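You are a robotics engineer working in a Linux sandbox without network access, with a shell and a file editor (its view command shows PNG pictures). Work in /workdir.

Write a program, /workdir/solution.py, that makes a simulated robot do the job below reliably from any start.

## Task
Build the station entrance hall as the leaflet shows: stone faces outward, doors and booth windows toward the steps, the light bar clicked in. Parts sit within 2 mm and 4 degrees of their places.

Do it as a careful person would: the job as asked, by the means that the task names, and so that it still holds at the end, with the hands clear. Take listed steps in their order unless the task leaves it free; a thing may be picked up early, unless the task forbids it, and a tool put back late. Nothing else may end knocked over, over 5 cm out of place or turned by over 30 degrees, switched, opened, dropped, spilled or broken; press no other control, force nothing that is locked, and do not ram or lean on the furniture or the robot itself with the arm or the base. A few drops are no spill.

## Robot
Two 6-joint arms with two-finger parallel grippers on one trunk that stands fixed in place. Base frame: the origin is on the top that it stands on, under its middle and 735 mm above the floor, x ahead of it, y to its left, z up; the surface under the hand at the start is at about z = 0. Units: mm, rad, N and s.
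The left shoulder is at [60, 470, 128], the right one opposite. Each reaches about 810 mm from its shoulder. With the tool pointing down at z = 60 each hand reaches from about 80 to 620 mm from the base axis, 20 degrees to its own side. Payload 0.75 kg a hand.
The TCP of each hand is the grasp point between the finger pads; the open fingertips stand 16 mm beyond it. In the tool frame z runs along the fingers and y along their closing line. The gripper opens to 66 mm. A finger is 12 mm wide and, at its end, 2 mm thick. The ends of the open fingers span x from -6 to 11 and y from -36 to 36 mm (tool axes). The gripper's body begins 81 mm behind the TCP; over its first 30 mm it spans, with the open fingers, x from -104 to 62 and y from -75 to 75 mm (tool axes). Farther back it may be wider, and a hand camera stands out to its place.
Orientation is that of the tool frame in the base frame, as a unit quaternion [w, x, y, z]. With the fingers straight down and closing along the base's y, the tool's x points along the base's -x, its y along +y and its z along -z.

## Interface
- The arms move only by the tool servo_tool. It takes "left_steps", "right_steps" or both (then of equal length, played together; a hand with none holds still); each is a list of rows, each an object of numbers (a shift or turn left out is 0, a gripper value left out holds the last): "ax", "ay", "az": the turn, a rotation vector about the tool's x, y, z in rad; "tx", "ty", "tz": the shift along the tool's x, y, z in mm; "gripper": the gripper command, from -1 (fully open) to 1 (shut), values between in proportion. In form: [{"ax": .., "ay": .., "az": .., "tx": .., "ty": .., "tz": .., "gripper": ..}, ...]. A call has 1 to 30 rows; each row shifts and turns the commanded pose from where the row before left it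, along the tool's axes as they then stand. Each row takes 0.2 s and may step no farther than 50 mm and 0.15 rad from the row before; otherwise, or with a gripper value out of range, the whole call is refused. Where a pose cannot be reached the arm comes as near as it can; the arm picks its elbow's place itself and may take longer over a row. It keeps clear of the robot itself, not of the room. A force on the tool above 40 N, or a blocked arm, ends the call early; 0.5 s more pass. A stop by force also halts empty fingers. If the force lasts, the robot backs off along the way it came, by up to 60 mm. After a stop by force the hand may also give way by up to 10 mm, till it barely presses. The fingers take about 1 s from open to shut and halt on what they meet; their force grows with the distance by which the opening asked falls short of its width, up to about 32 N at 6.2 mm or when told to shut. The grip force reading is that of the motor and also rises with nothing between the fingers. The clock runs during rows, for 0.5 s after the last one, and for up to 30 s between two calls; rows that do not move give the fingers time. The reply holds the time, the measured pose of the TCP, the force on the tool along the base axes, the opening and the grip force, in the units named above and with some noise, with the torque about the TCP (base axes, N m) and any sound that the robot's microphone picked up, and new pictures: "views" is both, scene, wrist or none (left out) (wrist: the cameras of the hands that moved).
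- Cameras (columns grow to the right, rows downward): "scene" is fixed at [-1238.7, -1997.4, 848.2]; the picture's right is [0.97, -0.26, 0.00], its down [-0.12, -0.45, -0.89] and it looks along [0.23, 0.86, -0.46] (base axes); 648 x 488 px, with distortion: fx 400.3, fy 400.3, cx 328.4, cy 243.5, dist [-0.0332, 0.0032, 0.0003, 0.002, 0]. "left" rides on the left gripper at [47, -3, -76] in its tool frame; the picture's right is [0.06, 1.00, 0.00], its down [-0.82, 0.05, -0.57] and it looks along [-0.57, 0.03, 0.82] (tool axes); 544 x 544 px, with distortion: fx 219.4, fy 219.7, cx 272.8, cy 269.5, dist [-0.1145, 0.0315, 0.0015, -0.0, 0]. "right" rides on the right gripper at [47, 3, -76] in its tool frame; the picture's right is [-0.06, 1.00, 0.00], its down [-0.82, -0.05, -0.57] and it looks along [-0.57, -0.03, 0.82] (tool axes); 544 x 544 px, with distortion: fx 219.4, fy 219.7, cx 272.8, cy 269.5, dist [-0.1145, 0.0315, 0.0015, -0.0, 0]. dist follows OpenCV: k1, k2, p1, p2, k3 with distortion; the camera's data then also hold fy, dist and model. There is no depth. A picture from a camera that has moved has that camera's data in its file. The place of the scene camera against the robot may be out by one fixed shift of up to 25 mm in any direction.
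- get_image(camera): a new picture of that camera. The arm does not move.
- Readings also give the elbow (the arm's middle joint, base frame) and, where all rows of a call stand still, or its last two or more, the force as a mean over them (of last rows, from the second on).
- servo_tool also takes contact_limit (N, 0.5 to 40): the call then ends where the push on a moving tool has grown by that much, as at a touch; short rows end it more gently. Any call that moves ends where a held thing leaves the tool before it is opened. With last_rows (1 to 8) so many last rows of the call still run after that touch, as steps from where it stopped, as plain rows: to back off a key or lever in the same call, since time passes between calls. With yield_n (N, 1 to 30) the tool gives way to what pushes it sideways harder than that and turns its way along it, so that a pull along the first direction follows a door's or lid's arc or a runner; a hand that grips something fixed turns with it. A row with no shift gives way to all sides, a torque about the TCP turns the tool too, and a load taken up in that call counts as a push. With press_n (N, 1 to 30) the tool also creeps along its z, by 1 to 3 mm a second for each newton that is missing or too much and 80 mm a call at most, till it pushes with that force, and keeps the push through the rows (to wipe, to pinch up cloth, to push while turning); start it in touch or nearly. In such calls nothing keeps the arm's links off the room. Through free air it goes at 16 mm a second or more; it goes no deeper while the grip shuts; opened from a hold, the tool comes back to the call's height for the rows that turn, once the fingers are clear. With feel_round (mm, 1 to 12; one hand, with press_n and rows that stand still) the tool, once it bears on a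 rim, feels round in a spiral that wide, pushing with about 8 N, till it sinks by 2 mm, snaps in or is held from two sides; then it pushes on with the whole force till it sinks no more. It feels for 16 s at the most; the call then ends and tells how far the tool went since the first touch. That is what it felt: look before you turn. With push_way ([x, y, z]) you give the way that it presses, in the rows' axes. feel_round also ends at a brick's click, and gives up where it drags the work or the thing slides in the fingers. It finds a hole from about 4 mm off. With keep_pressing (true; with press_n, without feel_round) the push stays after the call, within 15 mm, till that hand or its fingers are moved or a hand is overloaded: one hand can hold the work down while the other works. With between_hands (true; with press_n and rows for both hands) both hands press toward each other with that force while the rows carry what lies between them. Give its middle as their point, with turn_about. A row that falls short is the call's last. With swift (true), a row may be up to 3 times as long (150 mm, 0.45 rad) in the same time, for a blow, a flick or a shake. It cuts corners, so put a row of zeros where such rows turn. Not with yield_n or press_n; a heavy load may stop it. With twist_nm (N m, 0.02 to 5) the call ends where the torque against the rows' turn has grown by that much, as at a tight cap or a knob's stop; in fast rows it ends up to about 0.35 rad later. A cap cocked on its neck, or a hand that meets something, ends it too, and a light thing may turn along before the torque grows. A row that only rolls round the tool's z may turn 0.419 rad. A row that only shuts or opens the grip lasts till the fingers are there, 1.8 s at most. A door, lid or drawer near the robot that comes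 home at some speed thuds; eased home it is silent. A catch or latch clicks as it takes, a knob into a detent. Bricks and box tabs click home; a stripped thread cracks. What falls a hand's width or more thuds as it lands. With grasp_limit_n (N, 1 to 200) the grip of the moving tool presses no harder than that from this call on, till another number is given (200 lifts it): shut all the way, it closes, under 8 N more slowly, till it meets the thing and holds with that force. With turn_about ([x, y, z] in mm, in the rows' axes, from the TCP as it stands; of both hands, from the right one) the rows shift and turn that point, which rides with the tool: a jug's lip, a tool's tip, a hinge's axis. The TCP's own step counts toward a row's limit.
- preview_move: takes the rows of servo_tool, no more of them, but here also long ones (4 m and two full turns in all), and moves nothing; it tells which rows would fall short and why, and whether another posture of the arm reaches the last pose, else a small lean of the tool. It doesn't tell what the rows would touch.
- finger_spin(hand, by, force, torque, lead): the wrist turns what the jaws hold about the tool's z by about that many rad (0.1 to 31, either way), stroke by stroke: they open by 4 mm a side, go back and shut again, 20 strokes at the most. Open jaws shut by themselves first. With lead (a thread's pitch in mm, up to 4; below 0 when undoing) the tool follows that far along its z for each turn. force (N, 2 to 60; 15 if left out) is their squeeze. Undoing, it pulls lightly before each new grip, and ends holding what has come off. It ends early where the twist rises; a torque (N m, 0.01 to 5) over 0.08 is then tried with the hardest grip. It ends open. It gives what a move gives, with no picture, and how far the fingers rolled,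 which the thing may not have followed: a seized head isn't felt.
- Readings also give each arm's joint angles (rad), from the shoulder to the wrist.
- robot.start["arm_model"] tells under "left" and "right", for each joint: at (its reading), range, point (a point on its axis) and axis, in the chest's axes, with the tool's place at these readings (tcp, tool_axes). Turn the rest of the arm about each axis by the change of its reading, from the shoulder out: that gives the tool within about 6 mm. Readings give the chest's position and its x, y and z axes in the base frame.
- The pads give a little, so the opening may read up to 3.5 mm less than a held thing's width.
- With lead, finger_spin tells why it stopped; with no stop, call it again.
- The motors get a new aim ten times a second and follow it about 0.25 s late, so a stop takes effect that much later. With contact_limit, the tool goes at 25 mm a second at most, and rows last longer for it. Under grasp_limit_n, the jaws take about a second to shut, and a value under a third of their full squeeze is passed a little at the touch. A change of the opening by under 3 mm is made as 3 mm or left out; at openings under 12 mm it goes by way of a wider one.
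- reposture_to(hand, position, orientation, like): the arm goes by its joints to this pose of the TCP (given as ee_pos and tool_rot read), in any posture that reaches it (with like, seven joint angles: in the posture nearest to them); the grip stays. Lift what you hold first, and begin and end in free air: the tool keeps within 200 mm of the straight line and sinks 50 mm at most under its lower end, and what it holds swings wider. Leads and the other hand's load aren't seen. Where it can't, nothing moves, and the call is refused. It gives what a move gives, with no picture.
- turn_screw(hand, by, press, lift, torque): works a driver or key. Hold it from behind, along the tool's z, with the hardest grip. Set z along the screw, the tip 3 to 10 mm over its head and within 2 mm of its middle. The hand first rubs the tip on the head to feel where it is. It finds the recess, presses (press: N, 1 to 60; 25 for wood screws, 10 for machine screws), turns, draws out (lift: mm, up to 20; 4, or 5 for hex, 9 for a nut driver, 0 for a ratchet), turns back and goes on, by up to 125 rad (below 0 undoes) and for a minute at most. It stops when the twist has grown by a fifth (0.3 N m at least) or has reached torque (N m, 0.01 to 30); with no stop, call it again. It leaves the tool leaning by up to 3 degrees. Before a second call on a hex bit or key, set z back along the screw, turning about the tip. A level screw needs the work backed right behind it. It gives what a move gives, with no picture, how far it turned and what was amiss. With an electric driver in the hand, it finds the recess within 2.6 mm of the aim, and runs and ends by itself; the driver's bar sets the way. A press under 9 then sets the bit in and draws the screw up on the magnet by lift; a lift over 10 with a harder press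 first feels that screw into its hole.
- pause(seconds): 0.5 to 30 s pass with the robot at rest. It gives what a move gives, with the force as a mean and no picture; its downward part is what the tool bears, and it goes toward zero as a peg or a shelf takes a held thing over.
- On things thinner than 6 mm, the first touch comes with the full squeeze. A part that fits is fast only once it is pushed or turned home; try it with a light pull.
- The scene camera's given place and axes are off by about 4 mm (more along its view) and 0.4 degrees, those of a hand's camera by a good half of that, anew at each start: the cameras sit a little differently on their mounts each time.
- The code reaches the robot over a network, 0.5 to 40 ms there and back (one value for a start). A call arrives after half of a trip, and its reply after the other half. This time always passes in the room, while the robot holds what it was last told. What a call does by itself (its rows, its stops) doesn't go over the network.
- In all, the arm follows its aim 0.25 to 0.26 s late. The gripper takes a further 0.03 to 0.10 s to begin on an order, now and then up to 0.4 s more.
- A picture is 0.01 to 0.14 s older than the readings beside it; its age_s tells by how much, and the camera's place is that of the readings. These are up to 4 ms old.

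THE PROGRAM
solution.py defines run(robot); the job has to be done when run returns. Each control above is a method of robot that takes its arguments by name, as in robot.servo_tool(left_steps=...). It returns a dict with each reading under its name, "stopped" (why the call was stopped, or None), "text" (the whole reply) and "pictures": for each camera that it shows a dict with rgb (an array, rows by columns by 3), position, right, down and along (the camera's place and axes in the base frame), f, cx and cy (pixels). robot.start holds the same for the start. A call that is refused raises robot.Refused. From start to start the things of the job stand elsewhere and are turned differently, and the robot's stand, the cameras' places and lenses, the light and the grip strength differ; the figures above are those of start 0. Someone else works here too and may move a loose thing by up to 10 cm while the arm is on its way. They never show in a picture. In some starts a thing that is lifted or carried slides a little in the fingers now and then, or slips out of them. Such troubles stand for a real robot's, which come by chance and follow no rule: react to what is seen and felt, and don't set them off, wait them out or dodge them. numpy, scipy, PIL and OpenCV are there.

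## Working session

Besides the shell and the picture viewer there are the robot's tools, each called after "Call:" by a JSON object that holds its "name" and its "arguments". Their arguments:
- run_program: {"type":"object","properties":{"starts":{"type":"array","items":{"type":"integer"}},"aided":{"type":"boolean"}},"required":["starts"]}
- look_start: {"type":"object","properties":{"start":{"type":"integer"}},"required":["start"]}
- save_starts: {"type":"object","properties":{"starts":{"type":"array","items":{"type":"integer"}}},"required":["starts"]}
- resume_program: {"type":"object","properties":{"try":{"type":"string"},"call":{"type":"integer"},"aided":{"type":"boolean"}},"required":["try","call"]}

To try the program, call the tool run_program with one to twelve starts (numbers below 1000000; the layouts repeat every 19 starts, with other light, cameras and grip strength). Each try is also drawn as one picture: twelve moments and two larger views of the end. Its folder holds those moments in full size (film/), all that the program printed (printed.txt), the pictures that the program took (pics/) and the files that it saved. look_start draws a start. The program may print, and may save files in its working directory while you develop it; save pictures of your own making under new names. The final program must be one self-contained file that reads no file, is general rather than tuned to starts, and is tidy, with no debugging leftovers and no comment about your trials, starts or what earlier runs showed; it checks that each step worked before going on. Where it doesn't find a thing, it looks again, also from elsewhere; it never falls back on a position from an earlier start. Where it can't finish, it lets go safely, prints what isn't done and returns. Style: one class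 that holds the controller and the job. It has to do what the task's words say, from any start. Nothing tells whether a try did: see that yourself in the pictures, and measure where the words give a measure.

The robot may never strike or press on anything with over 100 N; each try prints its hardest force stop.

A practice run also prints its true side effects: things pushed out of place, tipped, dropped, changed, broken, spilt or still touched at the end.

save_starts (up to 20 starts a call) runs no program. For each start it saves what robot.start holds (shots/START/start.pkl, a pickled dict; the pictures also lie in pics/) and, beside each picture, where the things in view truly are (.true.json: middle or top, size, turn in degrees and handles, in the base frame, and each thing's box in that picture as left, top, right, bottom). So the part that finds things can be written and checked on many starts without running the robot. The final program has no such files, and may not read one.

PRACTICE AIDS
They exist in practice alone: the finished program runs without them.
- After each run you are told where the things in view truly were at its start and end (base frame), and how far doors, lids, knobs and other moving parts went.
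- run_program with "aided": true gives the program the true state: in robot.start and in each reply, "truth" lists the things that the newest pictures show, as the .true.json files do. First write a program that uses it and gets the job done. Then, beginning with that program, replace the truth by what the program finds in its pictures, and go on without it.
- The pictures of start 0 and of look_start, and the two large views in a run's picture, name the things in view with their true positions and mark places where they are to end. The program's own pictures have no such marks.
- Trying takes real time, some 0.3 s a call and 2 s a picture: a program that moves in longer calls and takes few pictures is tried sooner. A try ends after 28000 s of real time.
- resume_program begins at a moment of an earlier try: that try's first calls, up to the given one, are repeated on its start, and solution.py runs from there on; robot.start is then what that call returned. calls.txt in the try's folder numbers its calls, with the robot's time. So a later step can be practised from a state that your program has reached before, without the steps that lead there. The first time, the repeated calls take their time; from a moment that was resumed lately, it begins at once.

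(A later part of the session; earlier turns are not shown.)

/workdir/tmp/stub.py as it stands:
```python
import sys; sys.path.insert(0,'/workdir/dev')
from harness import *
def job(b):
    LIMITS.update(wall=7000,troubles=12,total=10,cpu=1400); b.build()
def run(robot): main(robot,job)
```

View /workdir/tmp/m2.png

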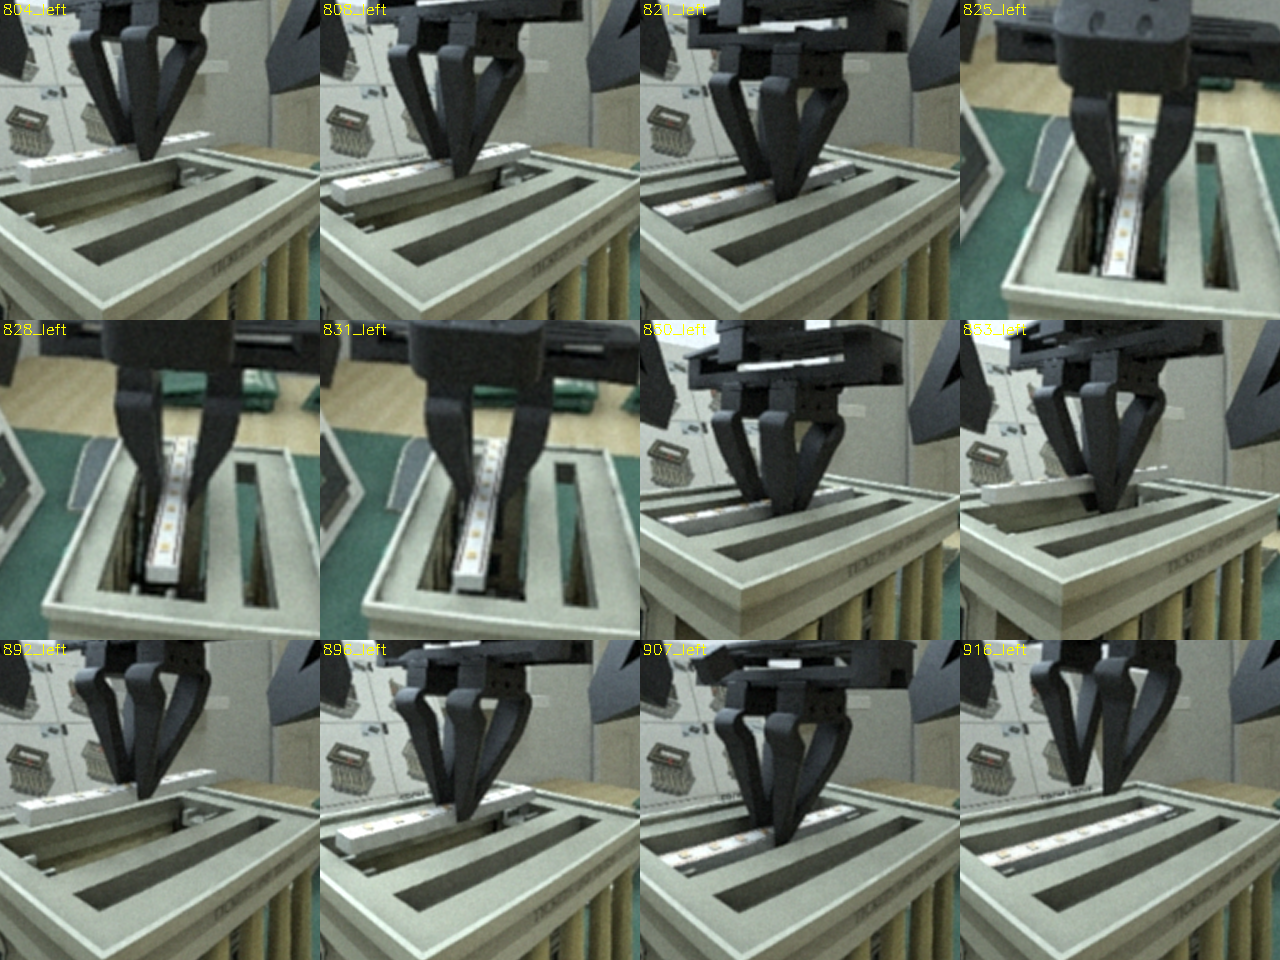

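View /workdir/tmp/m.png

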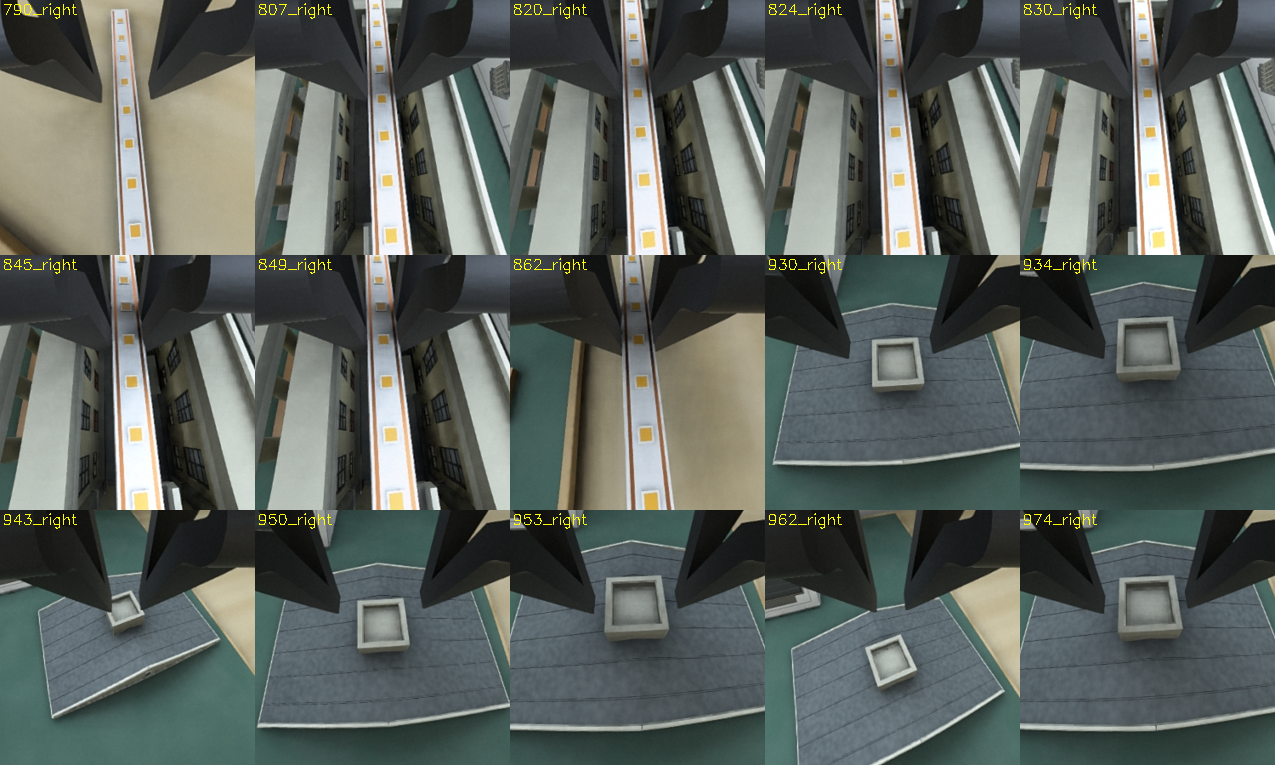

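```bash
cd /workdir
cp tmp/stub.py solution.py; rm -rf runs/0[0-3]*/g runs/0[0-3]*/o; du -sh runs
```

```text
4.6G	runs
```

Call:
{"name": "run_program", "arguments": {"starts": [147,153,154,155,156,157,158,159,160,161,162,163], "aided": true}}

```text
start 147: the program ran to its end; ended at 1625 s after 1031 calls; force stops 0; side effects: none; picture: runs/051_start147/film.png
truly, at the start (base frame, mm): window wall middle [405.0, -65.0, 59.0], turned -90.0 degrees; door wall middle [350.0, -65.0, 59.0], turned -90.0 degrees; short side wall middle [295.0, -15.0, 59.0], turned -90.0 degrees; short side wall middle [295.0, -115.0, 59.0], turned -90.0 degrees; double bench middle [385.0, -430.0, 18.0], turned -19.0 degrees; ticket booth middle [162.0, -306.0, 18.0], turned -130.0 degrees; column middle [235.0, 35.0, 62.0], turned -90.0 degrees; column middle [235.0, -5.0, 62.0], turned -90.0 degrees; column middle [235.0, -45.0, 62.0], turned -90.0 degrees; column middle [235.0, -85.0, 62.0], turned -90.0 degrees; column middle [235.0, -125.0, 62.0], turned -90.0 degrees; column middle [235.0, -165.0, 62.0], turned -90.0 degrees; ceiling frame middle [275.0, -535.0, 20.0], turned -90.0 degrees; gabled roof middle [428.0, -578.0, 31.0], turned 94.0 degrees; clock turret middle [322.0, 106.0, 13.0], turned 81.0 degrees; dome middle [450.0, -404.0, 24.0], turned 128.0 degrees
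truly, at the end (base frame, mm): window wall middle [402.0, -300.0, 66.0], turned 90.0 degrees; door wall middle [338.0, -300.0, 66.0], turned -90.0 degrees; short side wall middle [369.0, -380.0, 66.0], turned 0.0 degrees; short side wall middle [370.0, -220.0, 66.0], turned -180.0 degrees; column middle [303.0, -220.0, 69.0], turned 180.0 degrees; column middle [303.0, -252.0, 69.0], turned -90.0 degrees; column middle [303.0, -284.0, 69.0], turned -90.0 degrees; column middle [303.0, -316.0, 69.0], turned -90.0 degrees; column middle [303.0, -348.0, 69.0], turned -90.0 degrees; column middle [303.0, -381.0, 69.0], turned -180.0 degrees; ceiling frame middle [351.0, -300.0, 127.0], turned -90.0 degrees; gabled roof middle [352.0, -300.0, 155.0], turned -90.0 degrees; clock turret middle [352.0, -299.0, 193.0], turned -180.0 degrees; dome middle [352.0, -299.0, 223.0], turned -152.0 degrees; stepped podium middle [342.0, -300.0, 15.0], turned -90.0 degrees; green project board middle [450.0, -300.0, 8.0], turned -90.0 degrees

start 153: the program ran to its end; ended at 1501 s after 989 calls; force stops 0; side effects: none; picture: runs/051_start153/film.png
truly, at the start (base frame, mm): window wall middle [405.0, 35.0, 59.0], turned -90.0 degrees; door wall middle [350.0, 35.0, 59.0], turned -90.0 degrees; short side wall middle [295.0, 85.0, 59.0], turned -90.0 degrees; double bench middle [451.0, 42.0, 18.0], turned -148.0 degrees; short side wall middle [295.0, -15.0, 59.0], turned -90.0 degrees; double bench middle [221.0, -244.0, 18.0], turned -32.0 degrees; ticket booth middle [132.0, -203.0, 18.0], turned 57.0 degrees; column middle [235.0, 135.0, 62.0], turned -90.0 degrees; column middle [235.0, 95.0, 62.0], turned -90.0 degrees; column middle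 [235.0, 55.0, 62.0], turned -90.0 degrees; column middle [235.0, 15.0, 62.0], turned -90.0 degrees; column middle [235.0, -25.0, 62.0], turned -90.0 degrees; column middle [235.0, -65.0, 62.0], turned -90.0 degrees; ceiling frame middle [283.0, -474.0, 20.0], turned 93.0 degrees; gabled roof middle [474.0, -539.0, 31.0], turned -40.0 degrees; clock turret middle [312.0, -70.0, 31.0], turned -68.0 degrees
truly, at the end (base frame, mm): window wall middle [402.0, -200.0, 66.0], turned 90.0 degrees; door wall middle [337.0, -200.0, 66.0], turned -90.0 degrees; short side wall middle [370.0, -280.0, 66.0], turned 0.0 degrees; short side wall middle [370.0, -120.0, 66.0], turned -180.0 degrees; column middle [303.0, -120.0, 69.0], turned 90.0 degrees; column middle [303.0, -152.0, 69.0], turned 90.0 degrees; column middle [303.0, -184.0, 69.0], turned 90.0 degrees; column middle [303.0, -216.0, 69.0], turned -90.0 degrees; column middle [303.0, -248.0, 69.0], turned -90.0 degrees; column middle [303.0, -280.0, 69.0], turned 180.0 degrees; ceiling frame middle [352.0, -200.0, 127.0], turned -90.0 degrees; gabled roof middle [352.0, -201.0, 155.0], turned 90.0 degrees; clock turret middle [351.0, -201.0, 193.0], turned 90.0 degrees; dome middle [351.0, -201.0, 223.0], turned 119.0 degrees; stepped podium middle [342.0, -200.0, 15.0], turned -90.0 degrees; green project board middle [450.0, -200.0, 8.0], turned -90.0 degrees

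start 154: the program ran to its end; ended at 1681 s after 1065 calls; force stops 0; side effects: none; picture: runs/051_start154/film.png
truly, at the start (base frame, mm): window wall middle [405.0, 35.0, 59.0], turned -90.0 degrees; door wall middle [350.0, 35.0, 59.0], turned -90.0 degrees; short side wall middle [295.0, 85.0, 59.0], turned -90.0 degrees; double bench middle [183.0, -33.0, 15.0], turned -16.0 degrees; short side wall middle [295.0, -15.0, 59.0], turned -90.0 degrees; double bench middle [140.0, -228.0, 9.0], turned 59.0 degrees; ticket booth middle [55.0, -101.0, 18.0], turned -177.0 degrees; column middle [235.0, 135.0, 62.0], turned -90.0 degrees; column middle [235.0, 95.0, 62.0], turned -90.0 degrees; column middle [235.0, 55.0, 62.0], turned -90.0 degrees; column middle [235.0, 15.0, 62.0], turned -90.0 degrees; column middle [235.0, -25.0, 62.0], turned -90.0 degrees; column middle [235.0, -65.0, 62.0], turned -90.0 degrees; ceiling frame middle [268.0, -415.0, 20.0], turned 77.0 degrees; gabled roof middle [430.0, -450.0, 31.0], turned -90.0 degrees; clock turret middle [467.0, 52.0, 31.0], turned -75.0 degrees
truly, at the end (base frame, mm): window wall middle [402.0, -199.0, 66.0], turned 90.0 degrees; door wall middle [338.0, -200.0, 66.0], turned -89.0 degrees; short side wall middle [371.0, -279.0, 66.0], turned 0.0 degrees; short side wall middle [370.0, -119.0, 66.0], turned -180.0 degrees; column middle [304.0, -120.0, 69.0], turned 90.0 degrees; column middle [304.0, -152.0, 69.0], turned 90.0 degrees; column middle [304.0, -184.0, 69.0], turned 90.0 degrees; column middle [304.0, -216.0, 69.0], turned -90.0 degrees; column middle [304.0, -248.0, 69.0], turned -90.0 degrees; column middle [304.0, -280.0, 69.0], turned -180.0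 degrees; ceiling frame middle [353.0, -200.0, 127.0], turned -90.0 degrees; gabled roof middle [353.0, -200.0, 155.0], turned -90.0 degrees; clock turret middle [353.0, -200.0, 193.0], turned -90.0 degrees; dome middle [353.0, -200.0, 223.0], turned 7.0 degrees; stepped podium middle [343.0, -200.0, 15.0], turned -90.0 degrees; green project board middle [450.0, -200.0, 8.0], turned -90.0 degrees

start 155: the program ran to its end; ended at 1468 s after 996 calls; force stops 0; side effects: none; picture: runs/051_start155/film.png
truly, at the start (base frame, mm): window wall middle [405.0, 35.0, 59.0], turned -90.0 degrees; door wall middle [350.0, 35.0, 59.0], turned -90.0 degrees; short side wall middle [295.0, 85.0, 59.0], turned -90.0 degrees; double bench middle [152.0, -70.0, 9.0], turned 110.0 degrees; short side wall middle [295.0, -15.0, 59.0], turned -90.0 degrees; double bench middle [218.0, -293.0, 18.0], turned -105.0 degrees; ticket booth middle [247.0, -118.0, 27.0], turned 96.0 degrees; column middle [235.0, 135.0, 62.0], turned -90.0 degrees; column middle [235.0, 95.0, 62.0], turned -90.0 degrees; column middle [235.0, 55.0, 62.0], turned -90.0 degrees; column middle [235.0, 15.0, 62.0], turned -90.0 degrees; column middle [235.0, -25.0, 62.0], turned -90.0 degrees; column middle [235.0, -65.0, 62.0], turned -90.0 degrees; ceiling frame middle [274.0, -512.0, 20.0], turned -88.0 degrees; gabled roof middle [431.0, -429.0, 31.0], turned -96.0 degrees; clock turret middle [150.0, -149.0, 13.0], turned -178.0 degrees
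truly, at the end (base frame, mm): window wall middle [401.0, -200.0, 66.0], turned 90.0 degrees; door wall middle [338.0, -200.0, 66.0], turned -90.0 degrees; short side wall middle [370.0, -280.0, 66.0], turned 0.0 degrees; short side wall middle [369.0, -120.0, 66.0], turned -180.0 degrees; column middle [303.0, -120.0, 69.0], turned 90.0 degrees; column middle [303.0, -152.0, 69.0], turned 90.0 degrees; column middle [303.0, -184.0, 69.0], turned 90.0 degrees; column middle [303.0, -216.0, 69.0], turned -90.0 degrees; column middle [303.0, -248.0, 69.0], turned -90.0 degrees; column middle [303.0, -280.0, 69.0], turned -180.0 degrees; ceiling frame middle [351.0, -200.0, 127.0], turned -90.0 degrees; gabled roof middle [351.0, -200.0, 155.0], turned -90.0 degrees; clock turret middle [351.0, -200.0, 193.0], turned 0.0 degrees; dome middle [351.0, -200.0, 223.0], turned -152.0 degrees; stepped podium middle [343.0, -200.0, 15.0], turned -90.0 degrees; green project board middle [450.0, -200.0, 8.0], turned -90.0 degrees

start 156: the program ran to its end; ended at 1577 s after 1017 calls; force stops 0; side effects: none; picture: runs/051_start156/film.png
truly, at the start (base frame, mm): window wall middle [405.0, 35.0, 59.0], turned -90.0 degrees; door wall middle [350.0, 35.0, 59.0], turned -90.0 degrees; short side wall middle [295.0, 85.0, 59.0], turned -90.0 degrees; double bench middle [203.0, -104.0, 18.0], turned -15.0 degrees; short side wall middle [295.0, -15.0, 59.0], turned -90.0 degrees; ticket booth middle [194.0, 2.0, 27.0], turned 107.0 degrees; column middle [235.0, 135.0, 62.0], turned -90.0 degrees; column middle [235.0, 95.0, 62.0], turned -90.0 degrees; column middle [235.0, 55.0, 62.0], turned -90.0 degrees; column middle [235.0, 15.0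, 62.0], turned -90.0 degrees; column middle [235.0, -25.0, 62.0], turned -90.0 degrees; column middle [235.0, -65.0, 62.0], turned -90.0 degrees; ceiling frame middle [259.0, -412.0, 20.0], turned 104.0 degrees; gabled roof middle [430.0, -450.0, 31.0], turned -90.0 degrees; clock turret middle [475.0, -82.0, 31.0], turned -90.0 degrees; dome middle [473.0, -303.0, 24.0], turned 14.0 degrees
truly, at the end (base frame, mm): window wall middle [403.0, -200.0, 66.0], turned 90.0 degrees; door wall middle [339.0, -200.0, 66.0], turned -90.0 degrees; short side wall middle [371.0, -280.0, 66.0], turned 1.0 degrees; short side wall middle [370.0, -121.0, 66.0], turned 180.0 degrees; column middle [304.0, -120.0, 69.0], turned 90.0 degrees; column middle [304.0, -152.0, 69.0], turned 90.0 degrees; column middle [304.0, -184.0, 69.0], turned 90.0 degrees; column middle [304.0, -216.0, 69.0], turned -90.0 degrees; column middle [304.0, -248.0, 69.0], turned -90.0 degrees; column middle [304.0, -280.0, 69.0], turned -180.0 degrees; ceiling frame middle [353.0, -200.0, 127.0], turned -90.0 degrees; gabled roof middle [353.0, -201.0, 155.0], turned 90.0 degrees; clock turret middle [352.0, -201.0, 193.0], turned 180.0 degrees; dome middle [352.0, -201.0, 223.0], turned -34.0 degrees; stepped podium middle [343.0, -200.0, 15.0], turned -90.0 degrees; green project board middle [450.0, -200.0, 8.0], turned -90.0 degrees

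start 157: the program ran to its end; ended at 1376 s after 911 calls; force stops 0; side effects: none; picture: runs/051_start157/film.png
truly, at the start (base frame, mm): window wall middle [405.0, 35.0, 59.0], turned -90.0 degrees; door wall middle [350.0, 35.0, 59.0], turned -90.0 degrees; short side wall middle [295.0, 85.0, 59.0], turned -90.0 degrees; double bench middle [234.0, -189.0, 18.0], turned -17.0 degrees; short side wall middle [295.0, -15.0, 59.0], turned -90.0 degrees; ticket booth middle [135.0, -196.0, 18.0], turned 55.0 degrees; column middle [235.0, 135.0, 62.0], turned -90.0 degrees; column middle [235.0, 95.0, 62.0], turned -90.0 degrees; column middle [235.0, 55.0, 62.0], turned -90.0 degrees; column middle [235.0, 15.0, 62.0], turned -90.0 degrees; column middle [235.0, -25.0, 62.0], turned -90.0 degrees; column middle [235.0, -65.0, 62.0], turned -90.0 degrees; ceiling frame middle [275.0, -435.0, 20.0], turned -90.0 degrees; gabled roof middle [430.0, -450.0, 31.0], turned -90.0 degrees; clock turret middle [460.0, -40.0, 31.0], turned -108.0 degrees; dome middle [177.0, -377.0, 19.0], turned 14.0 degrees
truly, at the end (base frame, mm): window wall middle [402.0, -200.0, 66.0], turned 90.0 degrees; door wall middle [338.0, -200.0, 66.0], turned -90.0 degrees; short side wall middle [370.0, -280.0, 66.0], turned 0.0 degrees; short side wall middle [370.0, -119.0, 66.0], turned -180.0 degrees; column middle [303.0, -120.0, 69.0], turned 90.0 degrees; column middle [303.0, -152.0, 69.0], turned 90.0 degrees; column middle [304.0, -184.0, 69.0], turned -90.0 degrees; column middle [304.0, -216.0, 69.0], turned -89.0 degrees; column middle [304.0, -248.0, 69.0], turned -89.0 degrees; column middle [304.0, -280.0, 69.0], turned -180.0 degrees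; ceiling frame middle [352.0, -200.0, 127.0], turned -90.0 degrees; gabled roof middle [352.0, -200.0, 155.0], turned -90.0 degrees; clock turret middle [352.0, -200.0, 193.0], turned 0.0 degrees; dome middle [352.0, -200.0, 223.0], turned -101.0 degrees; stepped podium middle [343.0, -200.0, 15.0], turned -90.0 degrees; green project board middle [450.0, -200.0, 8.0], turned -90.0 degrees

start 158: the program ran to its end; ended at 1690 s after 1133 calls; force stops 0; side effects: none; picture: runs/051_start158/film.png
truly, at the start (base frame, mm): window wall middle [405.0, 35.0, 59.0], turned -90.0 degrees; door wall middle [350.0, 35.0, 59.0], turned -90.0 degrees; short side wall middle [295.0, 85.0, 59.0], turned -90.0 degrees; double bench middle [192.0, -39.0, 18.0], turned -38.0 degrees; short side wall middle [295.0, -15.0, 59.0], turned -90.0 degrees; double bench middle [128.0, -246.0, 9.0], turned 111.0 degrees; ticket booth middle [132.0, -129.0, 18.0], turned -55.0 degrees; column middle [235.0, 135.0, 62.0], turned -90.0 degrees; column middle [235.0, 95.0, 62.0], turned -90.0 degrees; column middle [235.0, 55.0, 62.0], turned -90.0 degrees; column middle [235.0, 15.0, 62.0], turned -90.0 degrees; column middle [235.0, -25.0, 62.0], turned -90.0 degrees; column middle [235.0, -65.0, 62.0], turned -90.0 degrees; ceiling frame middle [275.0, -435.0, 20.0], turned -90.0 degrees; gabled roof middle [414.0, -446.0, 31.0], turned -90.0 degrees; clock turret middle [454.0, 111.0, 31.0], turned 90.0 degrees
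truly, at the end (base frame, mm): window wall middle [402.0, -201.0, 66.0], turned 90.0 degrees; door wall middle [338.0, -200.0, 66.0], turned -90.0 degrees; short side wall middle [369.0, -280.0, 66.0], turned 0.0 degrees; short side wall middle [371.0, -120.0, 66.0], turned 180.0 degrees; column middle [304.0, -120.0, 69.0], turned 89.0 degrees; column middle [304.0, -152.0, 69.0], turned 90.0 degrees; column middle [304.0, -184.0, 69.0], turned 90.0 degrees; column middle [303.0, -216.0, 69.0], turned -90.0 degrees; column middle [303.0, -248.0, 69.0], turned -90.0 degrees; column middle [303.0, -280.0, 69.0], turned 180.0 degrees; ceiling frame middle [352.0, -201.0, 127.0], turned -90.0 degrees; gabled roof middle [352.0, -200.0, 155.0], turned -90.0 degrees; clock turret middle [351.0, -200.0, 193.0], turned 0.0 degrees; dome middle [351.0, -200.0, 223.0], turned -100.0 degrees; stepped podium middle [343.0, -200.0, 15.0], turned -90.0 degrees; green project board middle [450.0, -200.0, 8.0], turned -90.0 degrees

start 159: the program ran to its end; ended at 1626 s after 1108 calls; force stops 0; side effects: none; picture: runs/051_start159/film.png
truly, at the start (base frame, mm): window wall middle [405.0, 35.0, 59.0], turned -90.0 degrees; door wall middle [350.0, 35.0, 59.0], turned -90.0 degrees; short side wall middle [295.0, 85.0, 59.0], turned -90.0 degrees; double bench middle [194.0, 69.0, 18.0], turned 83.0 degrees; short side wall middle [295.0, -15.0, 59.0], turned -90.0 degrees; ticket booth middle [194.0, -198.0, 27.0], turned -55.0 degrees; column middle [235.0, 135.0, 62.0], turned -90.0 degrees; column middle [235.0, 95.0, 62.0], turned -90.0 degrees; column middle [235.0, 55.0, 62.0], turned -90.0 degrees; column middle [235.0, 15.0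, 62.0], turned -90.0 degrees; column middle [235.0, -25.0, 62.0], turned -90.0 degrees; column middle [235.0, -65.0, 62.0], turned -90.0 degrees; ceiling frame middle [270.0, -517.0, 20.0], turned -88.0 degrees; gabled roof middle [430.0, -450.0, 31.0], turned -90.0 degrees; clock turret middle [475.0, -82.0, 31.0], turned -90.0 degrees; light bar middle [458.0, -200.0, 13.0], turned -90.0 degrees
truly, at the end (base frame, mm): window wall middle [401.0, -200.0, 66.0], turned 90.0 degrees; door wall middle [337.0, -201.0, 66.0], turned -90.0 degrees; short side wall middle [370.0, -280.0, 66.0], turned 0.0 degrees; short side wall middle [369.0, -120.0, 66.0], turned -180.0 degrees; column middle [303.0, -120.0, 69.0], turned 90.0 degrees; column middle [303.0, -153.0, 69.0], turned 90.0 degrees; column middle [303.0, -184.0, 69.0], turned 90.0 degrees; column middle [303.0, -216.0, 69.0], turned -90.0 degrees; column middle [303.0, -248.0, 69.0], turned -90.0 degrees; column middle [304.0, -281.0, 69.0], turned 180.0 degrees; ceiling frame middle [352.0, -200.0, 127.0], turned -90.0 degrees; gabled roof middle [351.0, -200.0, 155.0], turned -90.0 degrees; clock turret middle [351.0, -201.0, 193.0], turned -180.0 degrees; dome middle [351.0, -201.0, 223.0], turned -99.0 degrees; stepped podium middle [343.0, -200.0, 15.0], turned -90.0 degrees; green project board middle [450.0, -200.0, 8.0], turned -90.0 degrees

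start 160: the program ran to its end; ended at 1434 s after 970 calls; force stops 0; side effects: none; picture: runs/051_start160/film.png
truly, at the start (base frame, mm): window wall middle [405.0, 35.0, 59.0], turned -90.0 degrees; door wall middle [350.0, 35.0, 59.0], turned -90.0 degrees; short side wall middle [295.0, 85.0, 59.0], turned -90.0 degrees; double bench middle [164.0, -172.0, 7.0], turned 115.0 degrees; short side wall middle [295.0, -15.0, 59.0], turned -90.0 degrees; double bench middle [138.0, -361.0, 9.0], turned -14.0 degrees; ticket booth middle [107.0, -132.0, 18.0], turned 67.0 degrees; column middle [235.0, 135.0, 62.0], turned -90.0 degrees; column middle [235.0, 95.0, 62.0], turned -90.0 degrees; column middle [235.0, 55.0, 62.0], turned -90.0 degrees; column middle [235.0, 15.0, 62.0], turned -90.0 degrees; column middle [235.0, -25.0, 62.0], turned -90.0 degrees; column middle [235.0, -65.0, 62.0], turned -90.0 degrees; ceiling frame middle [275.0, -435.0, 20.0], turned -90.0 degrees; gabled roof middle [430.0, -450.0, 31.0], turned -90.0 degrees; clock turret middle [165.0, 16.0, 13.0], turned 11.0 degrees
truly, at the end (base frame, mm): window wall middle [401.0, -201.0, 66.0], turned 90.0 degrees; door wall middle [337.0, -200.0, 66.0], turned -90.0 degrees; short side wall middle [370.0, -281.0, 66.0], turned 0.0 degrees; short side wall middle [369.0, -121.0, 66.0], turned -180.0 degrees; column middle [304.0, -121.0, 69.0], turned 90.0 degrees; column middle [303.0, -152.0, 69.0], turned 90.0 degrees; column middle [303.0, -185.0, 69.0], turned -90.0 degrees; column middle [303.0, -217.0, 69.0], turned -90.0 degrees; column middle [303.0, -249.0, 69.0], turned -90.0 degrees; column middle [303.0, -281.0, 69.0], turned -180.0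 degrees; ceiling frame middle [352.0, -201.0, 127.0], turned -90.0 degrees; gabled roof middle [352.0, -201.0, 155.0], turned -90.0 degrees; clock turret middle [352.0, -201.0, 193.0], turned 180.0 degrees; dome middle [352.0, -201.0, 223.0], turned 103.0 degrees; stepped podium middle [342.0, -200.0, 15.0], turned -90.0 degrees; green project board middle [450.0, -200.0, 8.0], turned -90.0 degrees

start 161: the program ran to its end; ended at 1548 s after 1029 calls; force stops 0; side effects: none; picture: runs/051_start161/film.png
truly, at the start (base frame, mm): window wall middle [405.0, 35.0, 59.0], turned -90.0 degrees; door wall middle [350.0, 35.0, 59.0], turned -90.0 degrees; short side wall middle [295.0, 85.0, 59.0], turned -90.0 degrees; double bench middle [196.0, 52.0, 18.0], turned 21.0 degrees; short side wall middle [295.0, -15.0, 59.0], turned -90.0 degrees; ticket booth middle [159.0, -10.0, 16.0], turned -165.0 degrees; column middle [235.0, 135.0, 62.0], turned -90.0 degrees; column middle [235.0, 95.0, 62.0], turned -90.0 degrees; column middle [235.0, 55.0, 62.0], turned -90.0 degrees; column middle [235.0, 15.0, 62.0], turned -90.0 degrees; column middle [235.0, -25.0, 62.0], turned -90.0 degrees; column middle [235.0, -65.0, 62.0], turned -90.0 degrees; ceiling frame middle [275.0, -435.0, 20.0], turned -90.0 degrees; gabled roof middle [457.0, -493.0, 31.0], turned 2.0 degrees; clock turret middle [467.0, -29.0, 31.0], turned -60.0 degrees; light bar middle [184.0, -148.0, 12.0], turned 13.0 degrees
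truly, at the end (base frame, mm): window wall middle [402.0, -200.0, 66.0], turned 90.0 degrees; door wall middle [338.0, -200.0, 66.0], turned -90.0 degrees; short side wall middle [369.0, -280.0, 66.0], turned 0.0 degrees; short side wall middle [370.0, -120.0, 66.0], turned 180.0 degrees; column middle [303.0, -120.0, 69.0], turned 90.0 degrees; column middle [303.0, -152.0, 69.0], turned 90.0 degrees; column middle [303.0, -184.0, 69.0], turned -90.0 degrees; column middle [303.0, -216.0, 69.0], turned -90.0 degrees; column middle [303.0, -248.0, 69.0], turned -90.0 degrees; column middle [303.0, -280.0, 69.0], turned 180.0 degrees; ceiling frame middle [352.0, -200.0, 127.0], turned -90.0 degrees; gabled roof middle [352.0, -200.0, 155.0], turned -90.0 degrees; clock turret middle [351.0, -199.0, 193.0], turned 0.0 degrees; dome middle [351.0, -199.0, 223.0], turned 95.0 degrees; stepped podium middle [343.0, -200.0, 15.0], turned -90.0 degrees; green project board middle [450.0, -200.0, 8.0], turned -90.0 degrees

start 162: the program ran to its end; ended at 1823 s after 1170 calls; force stops 0; side effects: none; picture: runs/051_start162/film.png
truly, at the start (base frame, mm): window wall middle [405.0, 35.0, 59.0], turned -90.0 degrees; door wall middle [350.0, 35.0, 59.0], turned -90.0 degrees; short side wall middle [295.0, 85.0, 59.0], turned -90.0 degrees; double bench middle [151.0, -40.0, 9.0], turned 2.0 degrees; short side wall middle [295.0, -15.0, 59.0], turned -90.0 degrees; double bench middle [115.0, -336.0, 9.0], turned -47.0 degrees; ticket booth middle [117.0, 28.0, 18.0], turned -178.0 degrees; column middle [235.0, 135.0, 62.0], turned -90.0 degrees; column middle [235.0, 95.0, 62.0], turned -90.0 degrees; column middle [235.0,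 55.0, 62.0], turned -90.0 degrees; column middle [235.0, 15.0, 62.0], turned -90.0 degrees; column middle [235.0, -25.0, 62.0], turned -90.0 degrees; column middle [235.0, -65.0, 62.0], turned -90.0 degrees; ceiling frame middle [275.0, -435.0, 20.0], turned -90.0 degrees; gabled roof middle [430.0, -450.0, 31.0], turned -90.0 degrees; clock turret middle [474.0, -186.0, 31.0], turned -12.0 degrees
truly, at the end (base frame, mm): window wall middle [402.0, -200.0, 66.0], turned 90.0 degrees; door wall middle [338.0, -200.0, 66.0], turned -90.0 degrees; short side wall middle [370.0, -280.0, 66.0], turned 0.0 degrees; short side wall middle [370.0, -120.0, 66.0], turned -180.0 degrees; column middle [303.0, -120.0, 69.0], turned 90.0 degrees; column middle [303.0, -152.0, 69.0], turned 90.0 degrees; column middle [304.0, -184.0, 69.0], turned 90.0 degrees; column middle [303.0, -216.0, 69.0], turned -90.0 degrees; column middle [304.0, -248.0, 69.0], turned -90.0 degrees; column middle [304.0, -280.0, 69.0], turned -180.0 degrees; ceiling frame middle [352.0, -200.0, 127.0], turned -90.0 degrees; gabled roof middle [352.0, -201.0, 155.0], turned 90.0 degrees; clock turret middle [352.0, -201.0, 193.0], turned -180.0 degrees; dome middle [352.0, -201.0, 223.0], turned 124.0 degrees; stepped podium middle [343.0, -200.0, 15.0], turned -90.0 degrees; green project board middle [450.0, -200.0, 8.0], turned -90.0 degrees

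start 163: the program ran to its end; ended at 1698 s after 1137 calls; force stops 0; side effects: none; picture: runs/051_start163/film.png
truly, at the start (base frame, mm): window wall middle [405.0, 35.0, 59.0], turned -90.0 degrees; door wall middle [350.0, 35.0, 59.0], turned -90.0 degrees; short side wall middle [295.0, 85.0, 59.0], turned -90.0 degrees; short side wall middle [295.0, -15.0, 59.0], turned -90.0 degrees; ticket booth middle [150.0, -131.0, 18.0], turned 122.0 degrees; column middle [235.0, 135.0, 62.0], turned -90.0 degrees; column middle [235.0, 95.0, 62.0], turned -90.0 degrees; column middle [235.0, 55.0, 62.0], turned -90.0 degrees; column middle [235.0, 15.0, 62.0], turned -90.0 degrees; column middle [235.0, -25.0, 62.0], turned -90.0 degrees; column middle [235.0, -65.0, 62.0], turned -90.0 degrees; ceiling frame middle [275.0, -435.0, 20.0], turned -90.0 degrees; gabled roof middle [430.0, -450.0, 31.0], turned -90.0 degrees; clock turret middle [475.0, -50.0, 31.0], turned 176.0 degrees; dome middle [449.0, -331.0, 24.0], turned 57.0 degrees; light bar middle [458.0, -200.0, 13.0], turned -90.0 degrees
truly, at the end (base frame, mm): window wall middle [402.0, -200.0, 66.0], turned 90.0 degrees; door wall middle [337.0, -200.0, 66.0], turned -90.0 degrees; short side wall middle [370.0, -280.0, 66.0], turned 0.0 degrees; short side wall middle [369.0, -120.0, 66.0], turned -180.0 degrees; column middle [303.0, -120.0, 69.0], turned 90.0 degrees; column middle [303.0, -152.0, 69.0], turned 90.0 degrees; column middle [303.0, -184.0, 69.0], turned -90.0 degrees; column middle [303.0, -216.0, 69.0], turned -90.0 degrees; column middle [303.0, -248.0, 69.0], turned -90.0 degrees; column middle [303.0, -280.0, 69.0], turned -180.0 degrees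; ceiling frame middle [352.0, -201.0, 127.0], turned -90.0 degrees; gabled roof middle [352.0, -201.0, 155.0], turned 90.0 degrees; clock turret middle [352.0, -201.0, 193.0], turned 90.0 degrees; dome middle [352.0, -201.0, 223.0], turned -32.0 degrees; stepped podium middle [343.0, -200.0, 15.0], turned -90.0 degrees; green project board middle [450.0, -200.0, 8.0], turned -90.0 degrees
```

```bash
cd /workdir && cp tmp/solution_050.py solution.py && python -m py_compile solution.py && wc -l solution.py && head -60 solution.py && grep -nE "open\(|pickle|truth|imwrite|np\.save|start 0|TODO|debug" solution.py | head
```

```text
2096 solution.py
"""Builds the model station entrance hall with two soft arms and their hand cameras.

The parts are known by their shapes and are found by fitting these shapes to the
pictures. The base plate anchors the frame in which the arms are calibrated.
"""
from itertools import islice, product
from types import SimpleNamespace as Record

import cv2
import numpy as np
from scipy.spatial import ConvexHull
from scipy.spatial.transform import Rotation

# ------------------------------------------------------------------ geometry

DEG = np.pi / 180
X, Y, Z = np.eye(3)


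def frame(p=(0, 0, 0), R=np.eye(3)):
    T = np.eye(4)
    T[:3, :3], T[:3, 3] = R, p
    return T


def inverse(T):
    return frame(-T[:3, 3] @ T[:3, :3], T[:3, :3].T)


def carry(T, points):
    return np.asarray(points) @ T[:3, :3].T + T[:3, 3]


def skew(v):
    return np.array([[0, -v[2], v[1]], [v[2], 0, -v[0]], [-v[1], v[0], 0]])


def spin(v):
    """The rotation matrix of a rotation vector."""
    angle = np.sqrt(np.dot(v, v)) + 1e-12
    K = skew(v) / angle
    return np.eye(3) + np.sin(angle) * K + (1 - np.cos(angle)) * K @ K


def nudge(T, x):
    """T shifted by x[:3] and turned about its own origin by x[3:], in world axes."""
    return frame(T[:3, 3] + x[:3], spin(x[3:]) @ T[:3, :3])


def offset(A, B):
    """The nudge that takes B to A."""
    return np.r_[A[:3, 3] - B[:3, 3], Rotation.from_matrix(A[:3, :3] @ B[:3, :3].T).as_rotvec()]


def lever(centre, T):
    """The matrix that turns a nudge about the centre into a nudge of T."""
    return np.block([[np.eye(3), -skew(T[:3, 3] - centre)], [np.zeros((3, 3)), np.eye(3)]])


def shifted(T, v):
```

```bash
cd /workdir && ls runs | tail -30 && grep -E "Setback|Not done|STOP/NOTE|BAD" runs/051_*/log.txt | cut -c1-220 | head -60
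```

```text
049_start135
049_start136
049_start137
049_start138
049_start139
049_start140
050_start141
050_start142
050_start143
050_start144
050_start145
050_start146
050_start147
050_start148
050_start149
050_start150
050_start151
050_start152
051_start147
051_start153
051_start154
051_start155
051_start156
051_start157
051_start158
051_start159
051_start160
051_start161
051_start162
051_start163
runs/051_start147/log.txt:    bench         merit 0.84 share 0.00 at (100.8 35.5 8.6) yaw -33.3 tilt 0.0 truth [ 385. -430.   18.] -19 0 BAD
runs/051_start147/log.txt:   #714 STOP/NOTE None | heard: snap
runs/051_start153/log.txt:   #816 STOP/NOTE None | heard: snap
runs/051_start154/log.txt:    booth         merit 0.88 share 0.00 at (53.4 -100.6 17.2) yaw 2.7 tilt 0.0 truth [  55. -101.   18.] -177 0 BAD
runs/051_start154/log.txt:   #807 STOP/NOTE None | heard: snap
runs/051_start155/log.txt:   #737 STOP/NOTE None | heard: snap
runs/051_start156/log.txt:   #777 STOP/NOTE None | heard: snap
runs/051_start156/log.txt:   #811 STOP/NOTE stopped in row 5 (right hand): the held thing left the tool; the commanded pose is now the measured one | stopped in row 5 (right hand): the held thing left the tool; the comma
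runs/051_start156/log.txt:Setback: the arm was stopped on its way: stopped in row 5 (right hand): the held thing left the tool; the commanded pose is now the measured one.
runs/051_start157/log.txt:   #643 STOP/NOTE stopped in row 3 (right hand): the held thing left the tool; the commanded pose is now the measured one | stopped in row 3 (right hand): the held thing left the tool; the comma
runs/051_start157/log.txt:Setback: the arm was stopped on its way: stopped in row 3 (right hand): the held thing left the tool; the commanded pose is now the measured one.
runs/051_start157/log.txt:   #731 STOP/NOTE None | heard: snap
runs/051_start158/log.txt:Setback: no grip was found for the light bar.
runs/051_start158/log.txt:Setback: no grip was found for the light bar.
runs/051_start158/log.txt:Setback: no grip was found for the light bar.
runs/051_start158/log.txt:   #847 STOP/NOTE None | heard: snap
runs/051_start159/log.txt:Setback: the turret is no longer where it was.
runs/051_start159/log.txt:   #172 STOP/NOTE None | right hand out of reach, approached as far as the arm can: row 27 (row 27: the arm is stretched; short by 7.0 mm and 0.0 rad)
runs/051_start159/log.txt:Setback: the arm fell short.
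runs/051_start159/log.txt:   #282 STOP/NOTE None | right hand out of reach, approached as far as the arm can: row 4 (row 4: the arm is stretched; short by 10.0 mm and 0.0 rad)
runs/051_start159/log.txt:Setback: the arm fell short.
runs/051_start159/log.txt:   #928 STOP/NOTE None | heard: snap
runs/051_start160/log.txt:Setback: the booth is no longer where it was.
runs/051_start160/log.txt:   #770 STOP/NOTE None | heard: snap
runs/051_start161/log.txt:   #853 STOP/NOTE None | heard: snap
runs/051_start162/log.txt:    bench         merit 0.65 share 0.00 at (149.7 -39.1 9.1) yaw 1.4 tilt 0.0 truth [ 115. -336.    9.] -47 0 BAD
runs/051_start162/log.txt:   #909 STOP/NOTE None | heard: snap
runs/051_start163/log.txt:Setback: the light bar is no longer where it was.
runs/051_start163/log.txt:   #844 STOP/NOTE None | heard: snap
```

```bash
cd /workdir && grep -nE "booth" runs/051_start154/log.txt | cut -c1-200 | head -40; cat tmp/inner.py | head -50
```

```text
17:    booth         merit 0.88 share 0.00 at (53.4 -100.6 17.2) yaw 2.7 tilt 0.0 truth [  55. -101.   18.] -177 0 BAD
78:#182 305s c95 === step 2 booth
79:#190 322s c98 inspect booth merit 0.87 share 0.78 front 10.4 at (53.3 -100.6 17.8) yaw -177.0 tilt 0.0 truth [  55. -101.   18.] -177 0
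80:#190 322s c99 take right booth point [ 0  0 30] axis [0. 1. 0.] cost 0.9 tool z [-0.34 -0.01 -0.94] x [ 0.94  0.02 -0.34]
235:#472 734s c179   gauge n 85(50+23+12) *0.41/1.7(0.4) 0.38/1.7(1.0) 0.30/1.9(11.3) 0.21/1.7(9.1) 0.33/1.5(5.8) 0.16/1.1(20.1) 0.38/1.6(4.4) 0.34/1.5(8.0) 0.29/1.5(5.6) 0.41/1.7(1.0) 0.39/1.7(1.0) 0
242:#479 743s c181   gauge n 74(50+23) *0.38/1.3(0.4) 0.34/1.1(3.7) 0.18/1.6(7.7) 0.14/1.7(14.7) change [-0.3 -0.2 -0.2 | -0.3 0.3 0.0] cams 0.8/0.65 0.4/0.72 low 0.61/42/booth
269:#524 808s c200   gauge n 85(49+35) *0.40/0.7(1.4) 0.41/0.7(1.7) 0.22/0.9(11.7) 0.24/0.8(15.3) change [-0.3 0.2 0.2 | -0.7 0.2 -0.1] cams 0.4/0.66 0.6/0.78 low 0.66/36/booth
298:#577 890s c217   gauge n 81(63+18) *0.42/0.8(0.5) 0.43/0.8(0.6) 0.26/1.0(8.2) change [-0.3 0.0 0.5 | -0.0 0.2 0.0] cams 0.4/0.68 0.9/0.71 low 0.63/40/booth
301:#581 897s c222   gauge n 98(63+17+18) *0.44/1.2(1.0) 0.45/1.3(1.3) 0.36/1.3(2.2) 0.24/0.9(10.5) 0.42/1.1(1.4) 0.32/1.0(2.8) 0.16/0.3(26.3) 0.42/1.3(1.3) 0.25/0.9(11.7) 0.39/1.2(2.8) 0.34/1.0(3.2) 
305:#585 903s c225   gauge n 83(65+17) *0.41/1.1(0.3) 0.41/1.1(0.3) 0.21/1.1(7.9) 0.19/1.0(7.5) change [-0.2 -0.1 0.1 | -0.1 0.2 0.0] cams 0.2/0.69 0.4/0.72 low 0.55/24/booth
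"""inner.py RUN booth|bar: one crop per start"""
import sys,glob,os,json,cv2,numpy as np
ims=[]; mode=sys.argv[2]
for d in sorted(glob.glob('/workdir/runs/%s_start*'%sys.argv[1]),key=lambda d:int(d.split('start')[-1])):
    n=int(d.split('start')[-1]); y=-200-100*(n%19 in(13,14,15))
    F={int(os.path.basename(f).split('_')[0]):f for f in glob.glob(d+'/pics/*.png') if 'scene' not in f}; J={i:json.load(open(f[:-3]+'json')) for i,f in F.items()}
    def tcp(j): return np.array(j['position'])+np.c_[j['right'],j['down'],j['along']]@[0,-4.8,89]
    pairs=[i for i in sorted(F) if 'right' in F[i] and 'left' in F.get(i+1,'')]
    if mode=='booth': C=[i+1 for i in pairs if tcp(J[i])[2]>95 and np.hypot(*(tcp(J[i])[:2]-(402,y)))<40 and i>150]; C=[c for c in C if sum(c<=k<=c+14 for k in C)>=3]; p=np.array([378,y,35.]); half=85
    else:
        top=[i for i in pairs if tcp(J[i])[2]>185]; C=[i for i in pairs if top and i<top[0]-12][::-1]; p=np.array([365,y,126.]); half=110
    if not C: continue
    j=J[C[0]]; R=np.c_[j['right'],j['down'],j['along']]; P=(p-j['position'])@R
    r=(P[0]**2+P[1]**2)/P[2]**2; g=1-.1145*r+.0315*r*r; u=219.4*P[:2]/P[2]*g+[272.8,269.5]; h=min(half*219/np.linalg.norm(P),260); S=320; s=S/2/h
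    im=cv2.warpAffine(cv2.imread(F[C[0]]),np.array([[-s,0,S/2+s*u[0]],[0,-s,S/2+s*u[1]]]),(S,S),flags=cv2.INTER_CUBIC)
    if mode=='booth': im=np.ascontiguousarray(im[::-1,::-1])
    cv2.putText(im,'%d: %d'%(n,C[0]),(2,14),0,.5,(0,255,255),1); ims.append(im)
ims+=[ims[0]*0]*(-len(ims)%4)
cv2.imwrite('/workdir/tmp/m%s.png'%mode,np.vstack([np.hstack(ims[k:k+4]) for k in range(0,len(ims),4)]))
```

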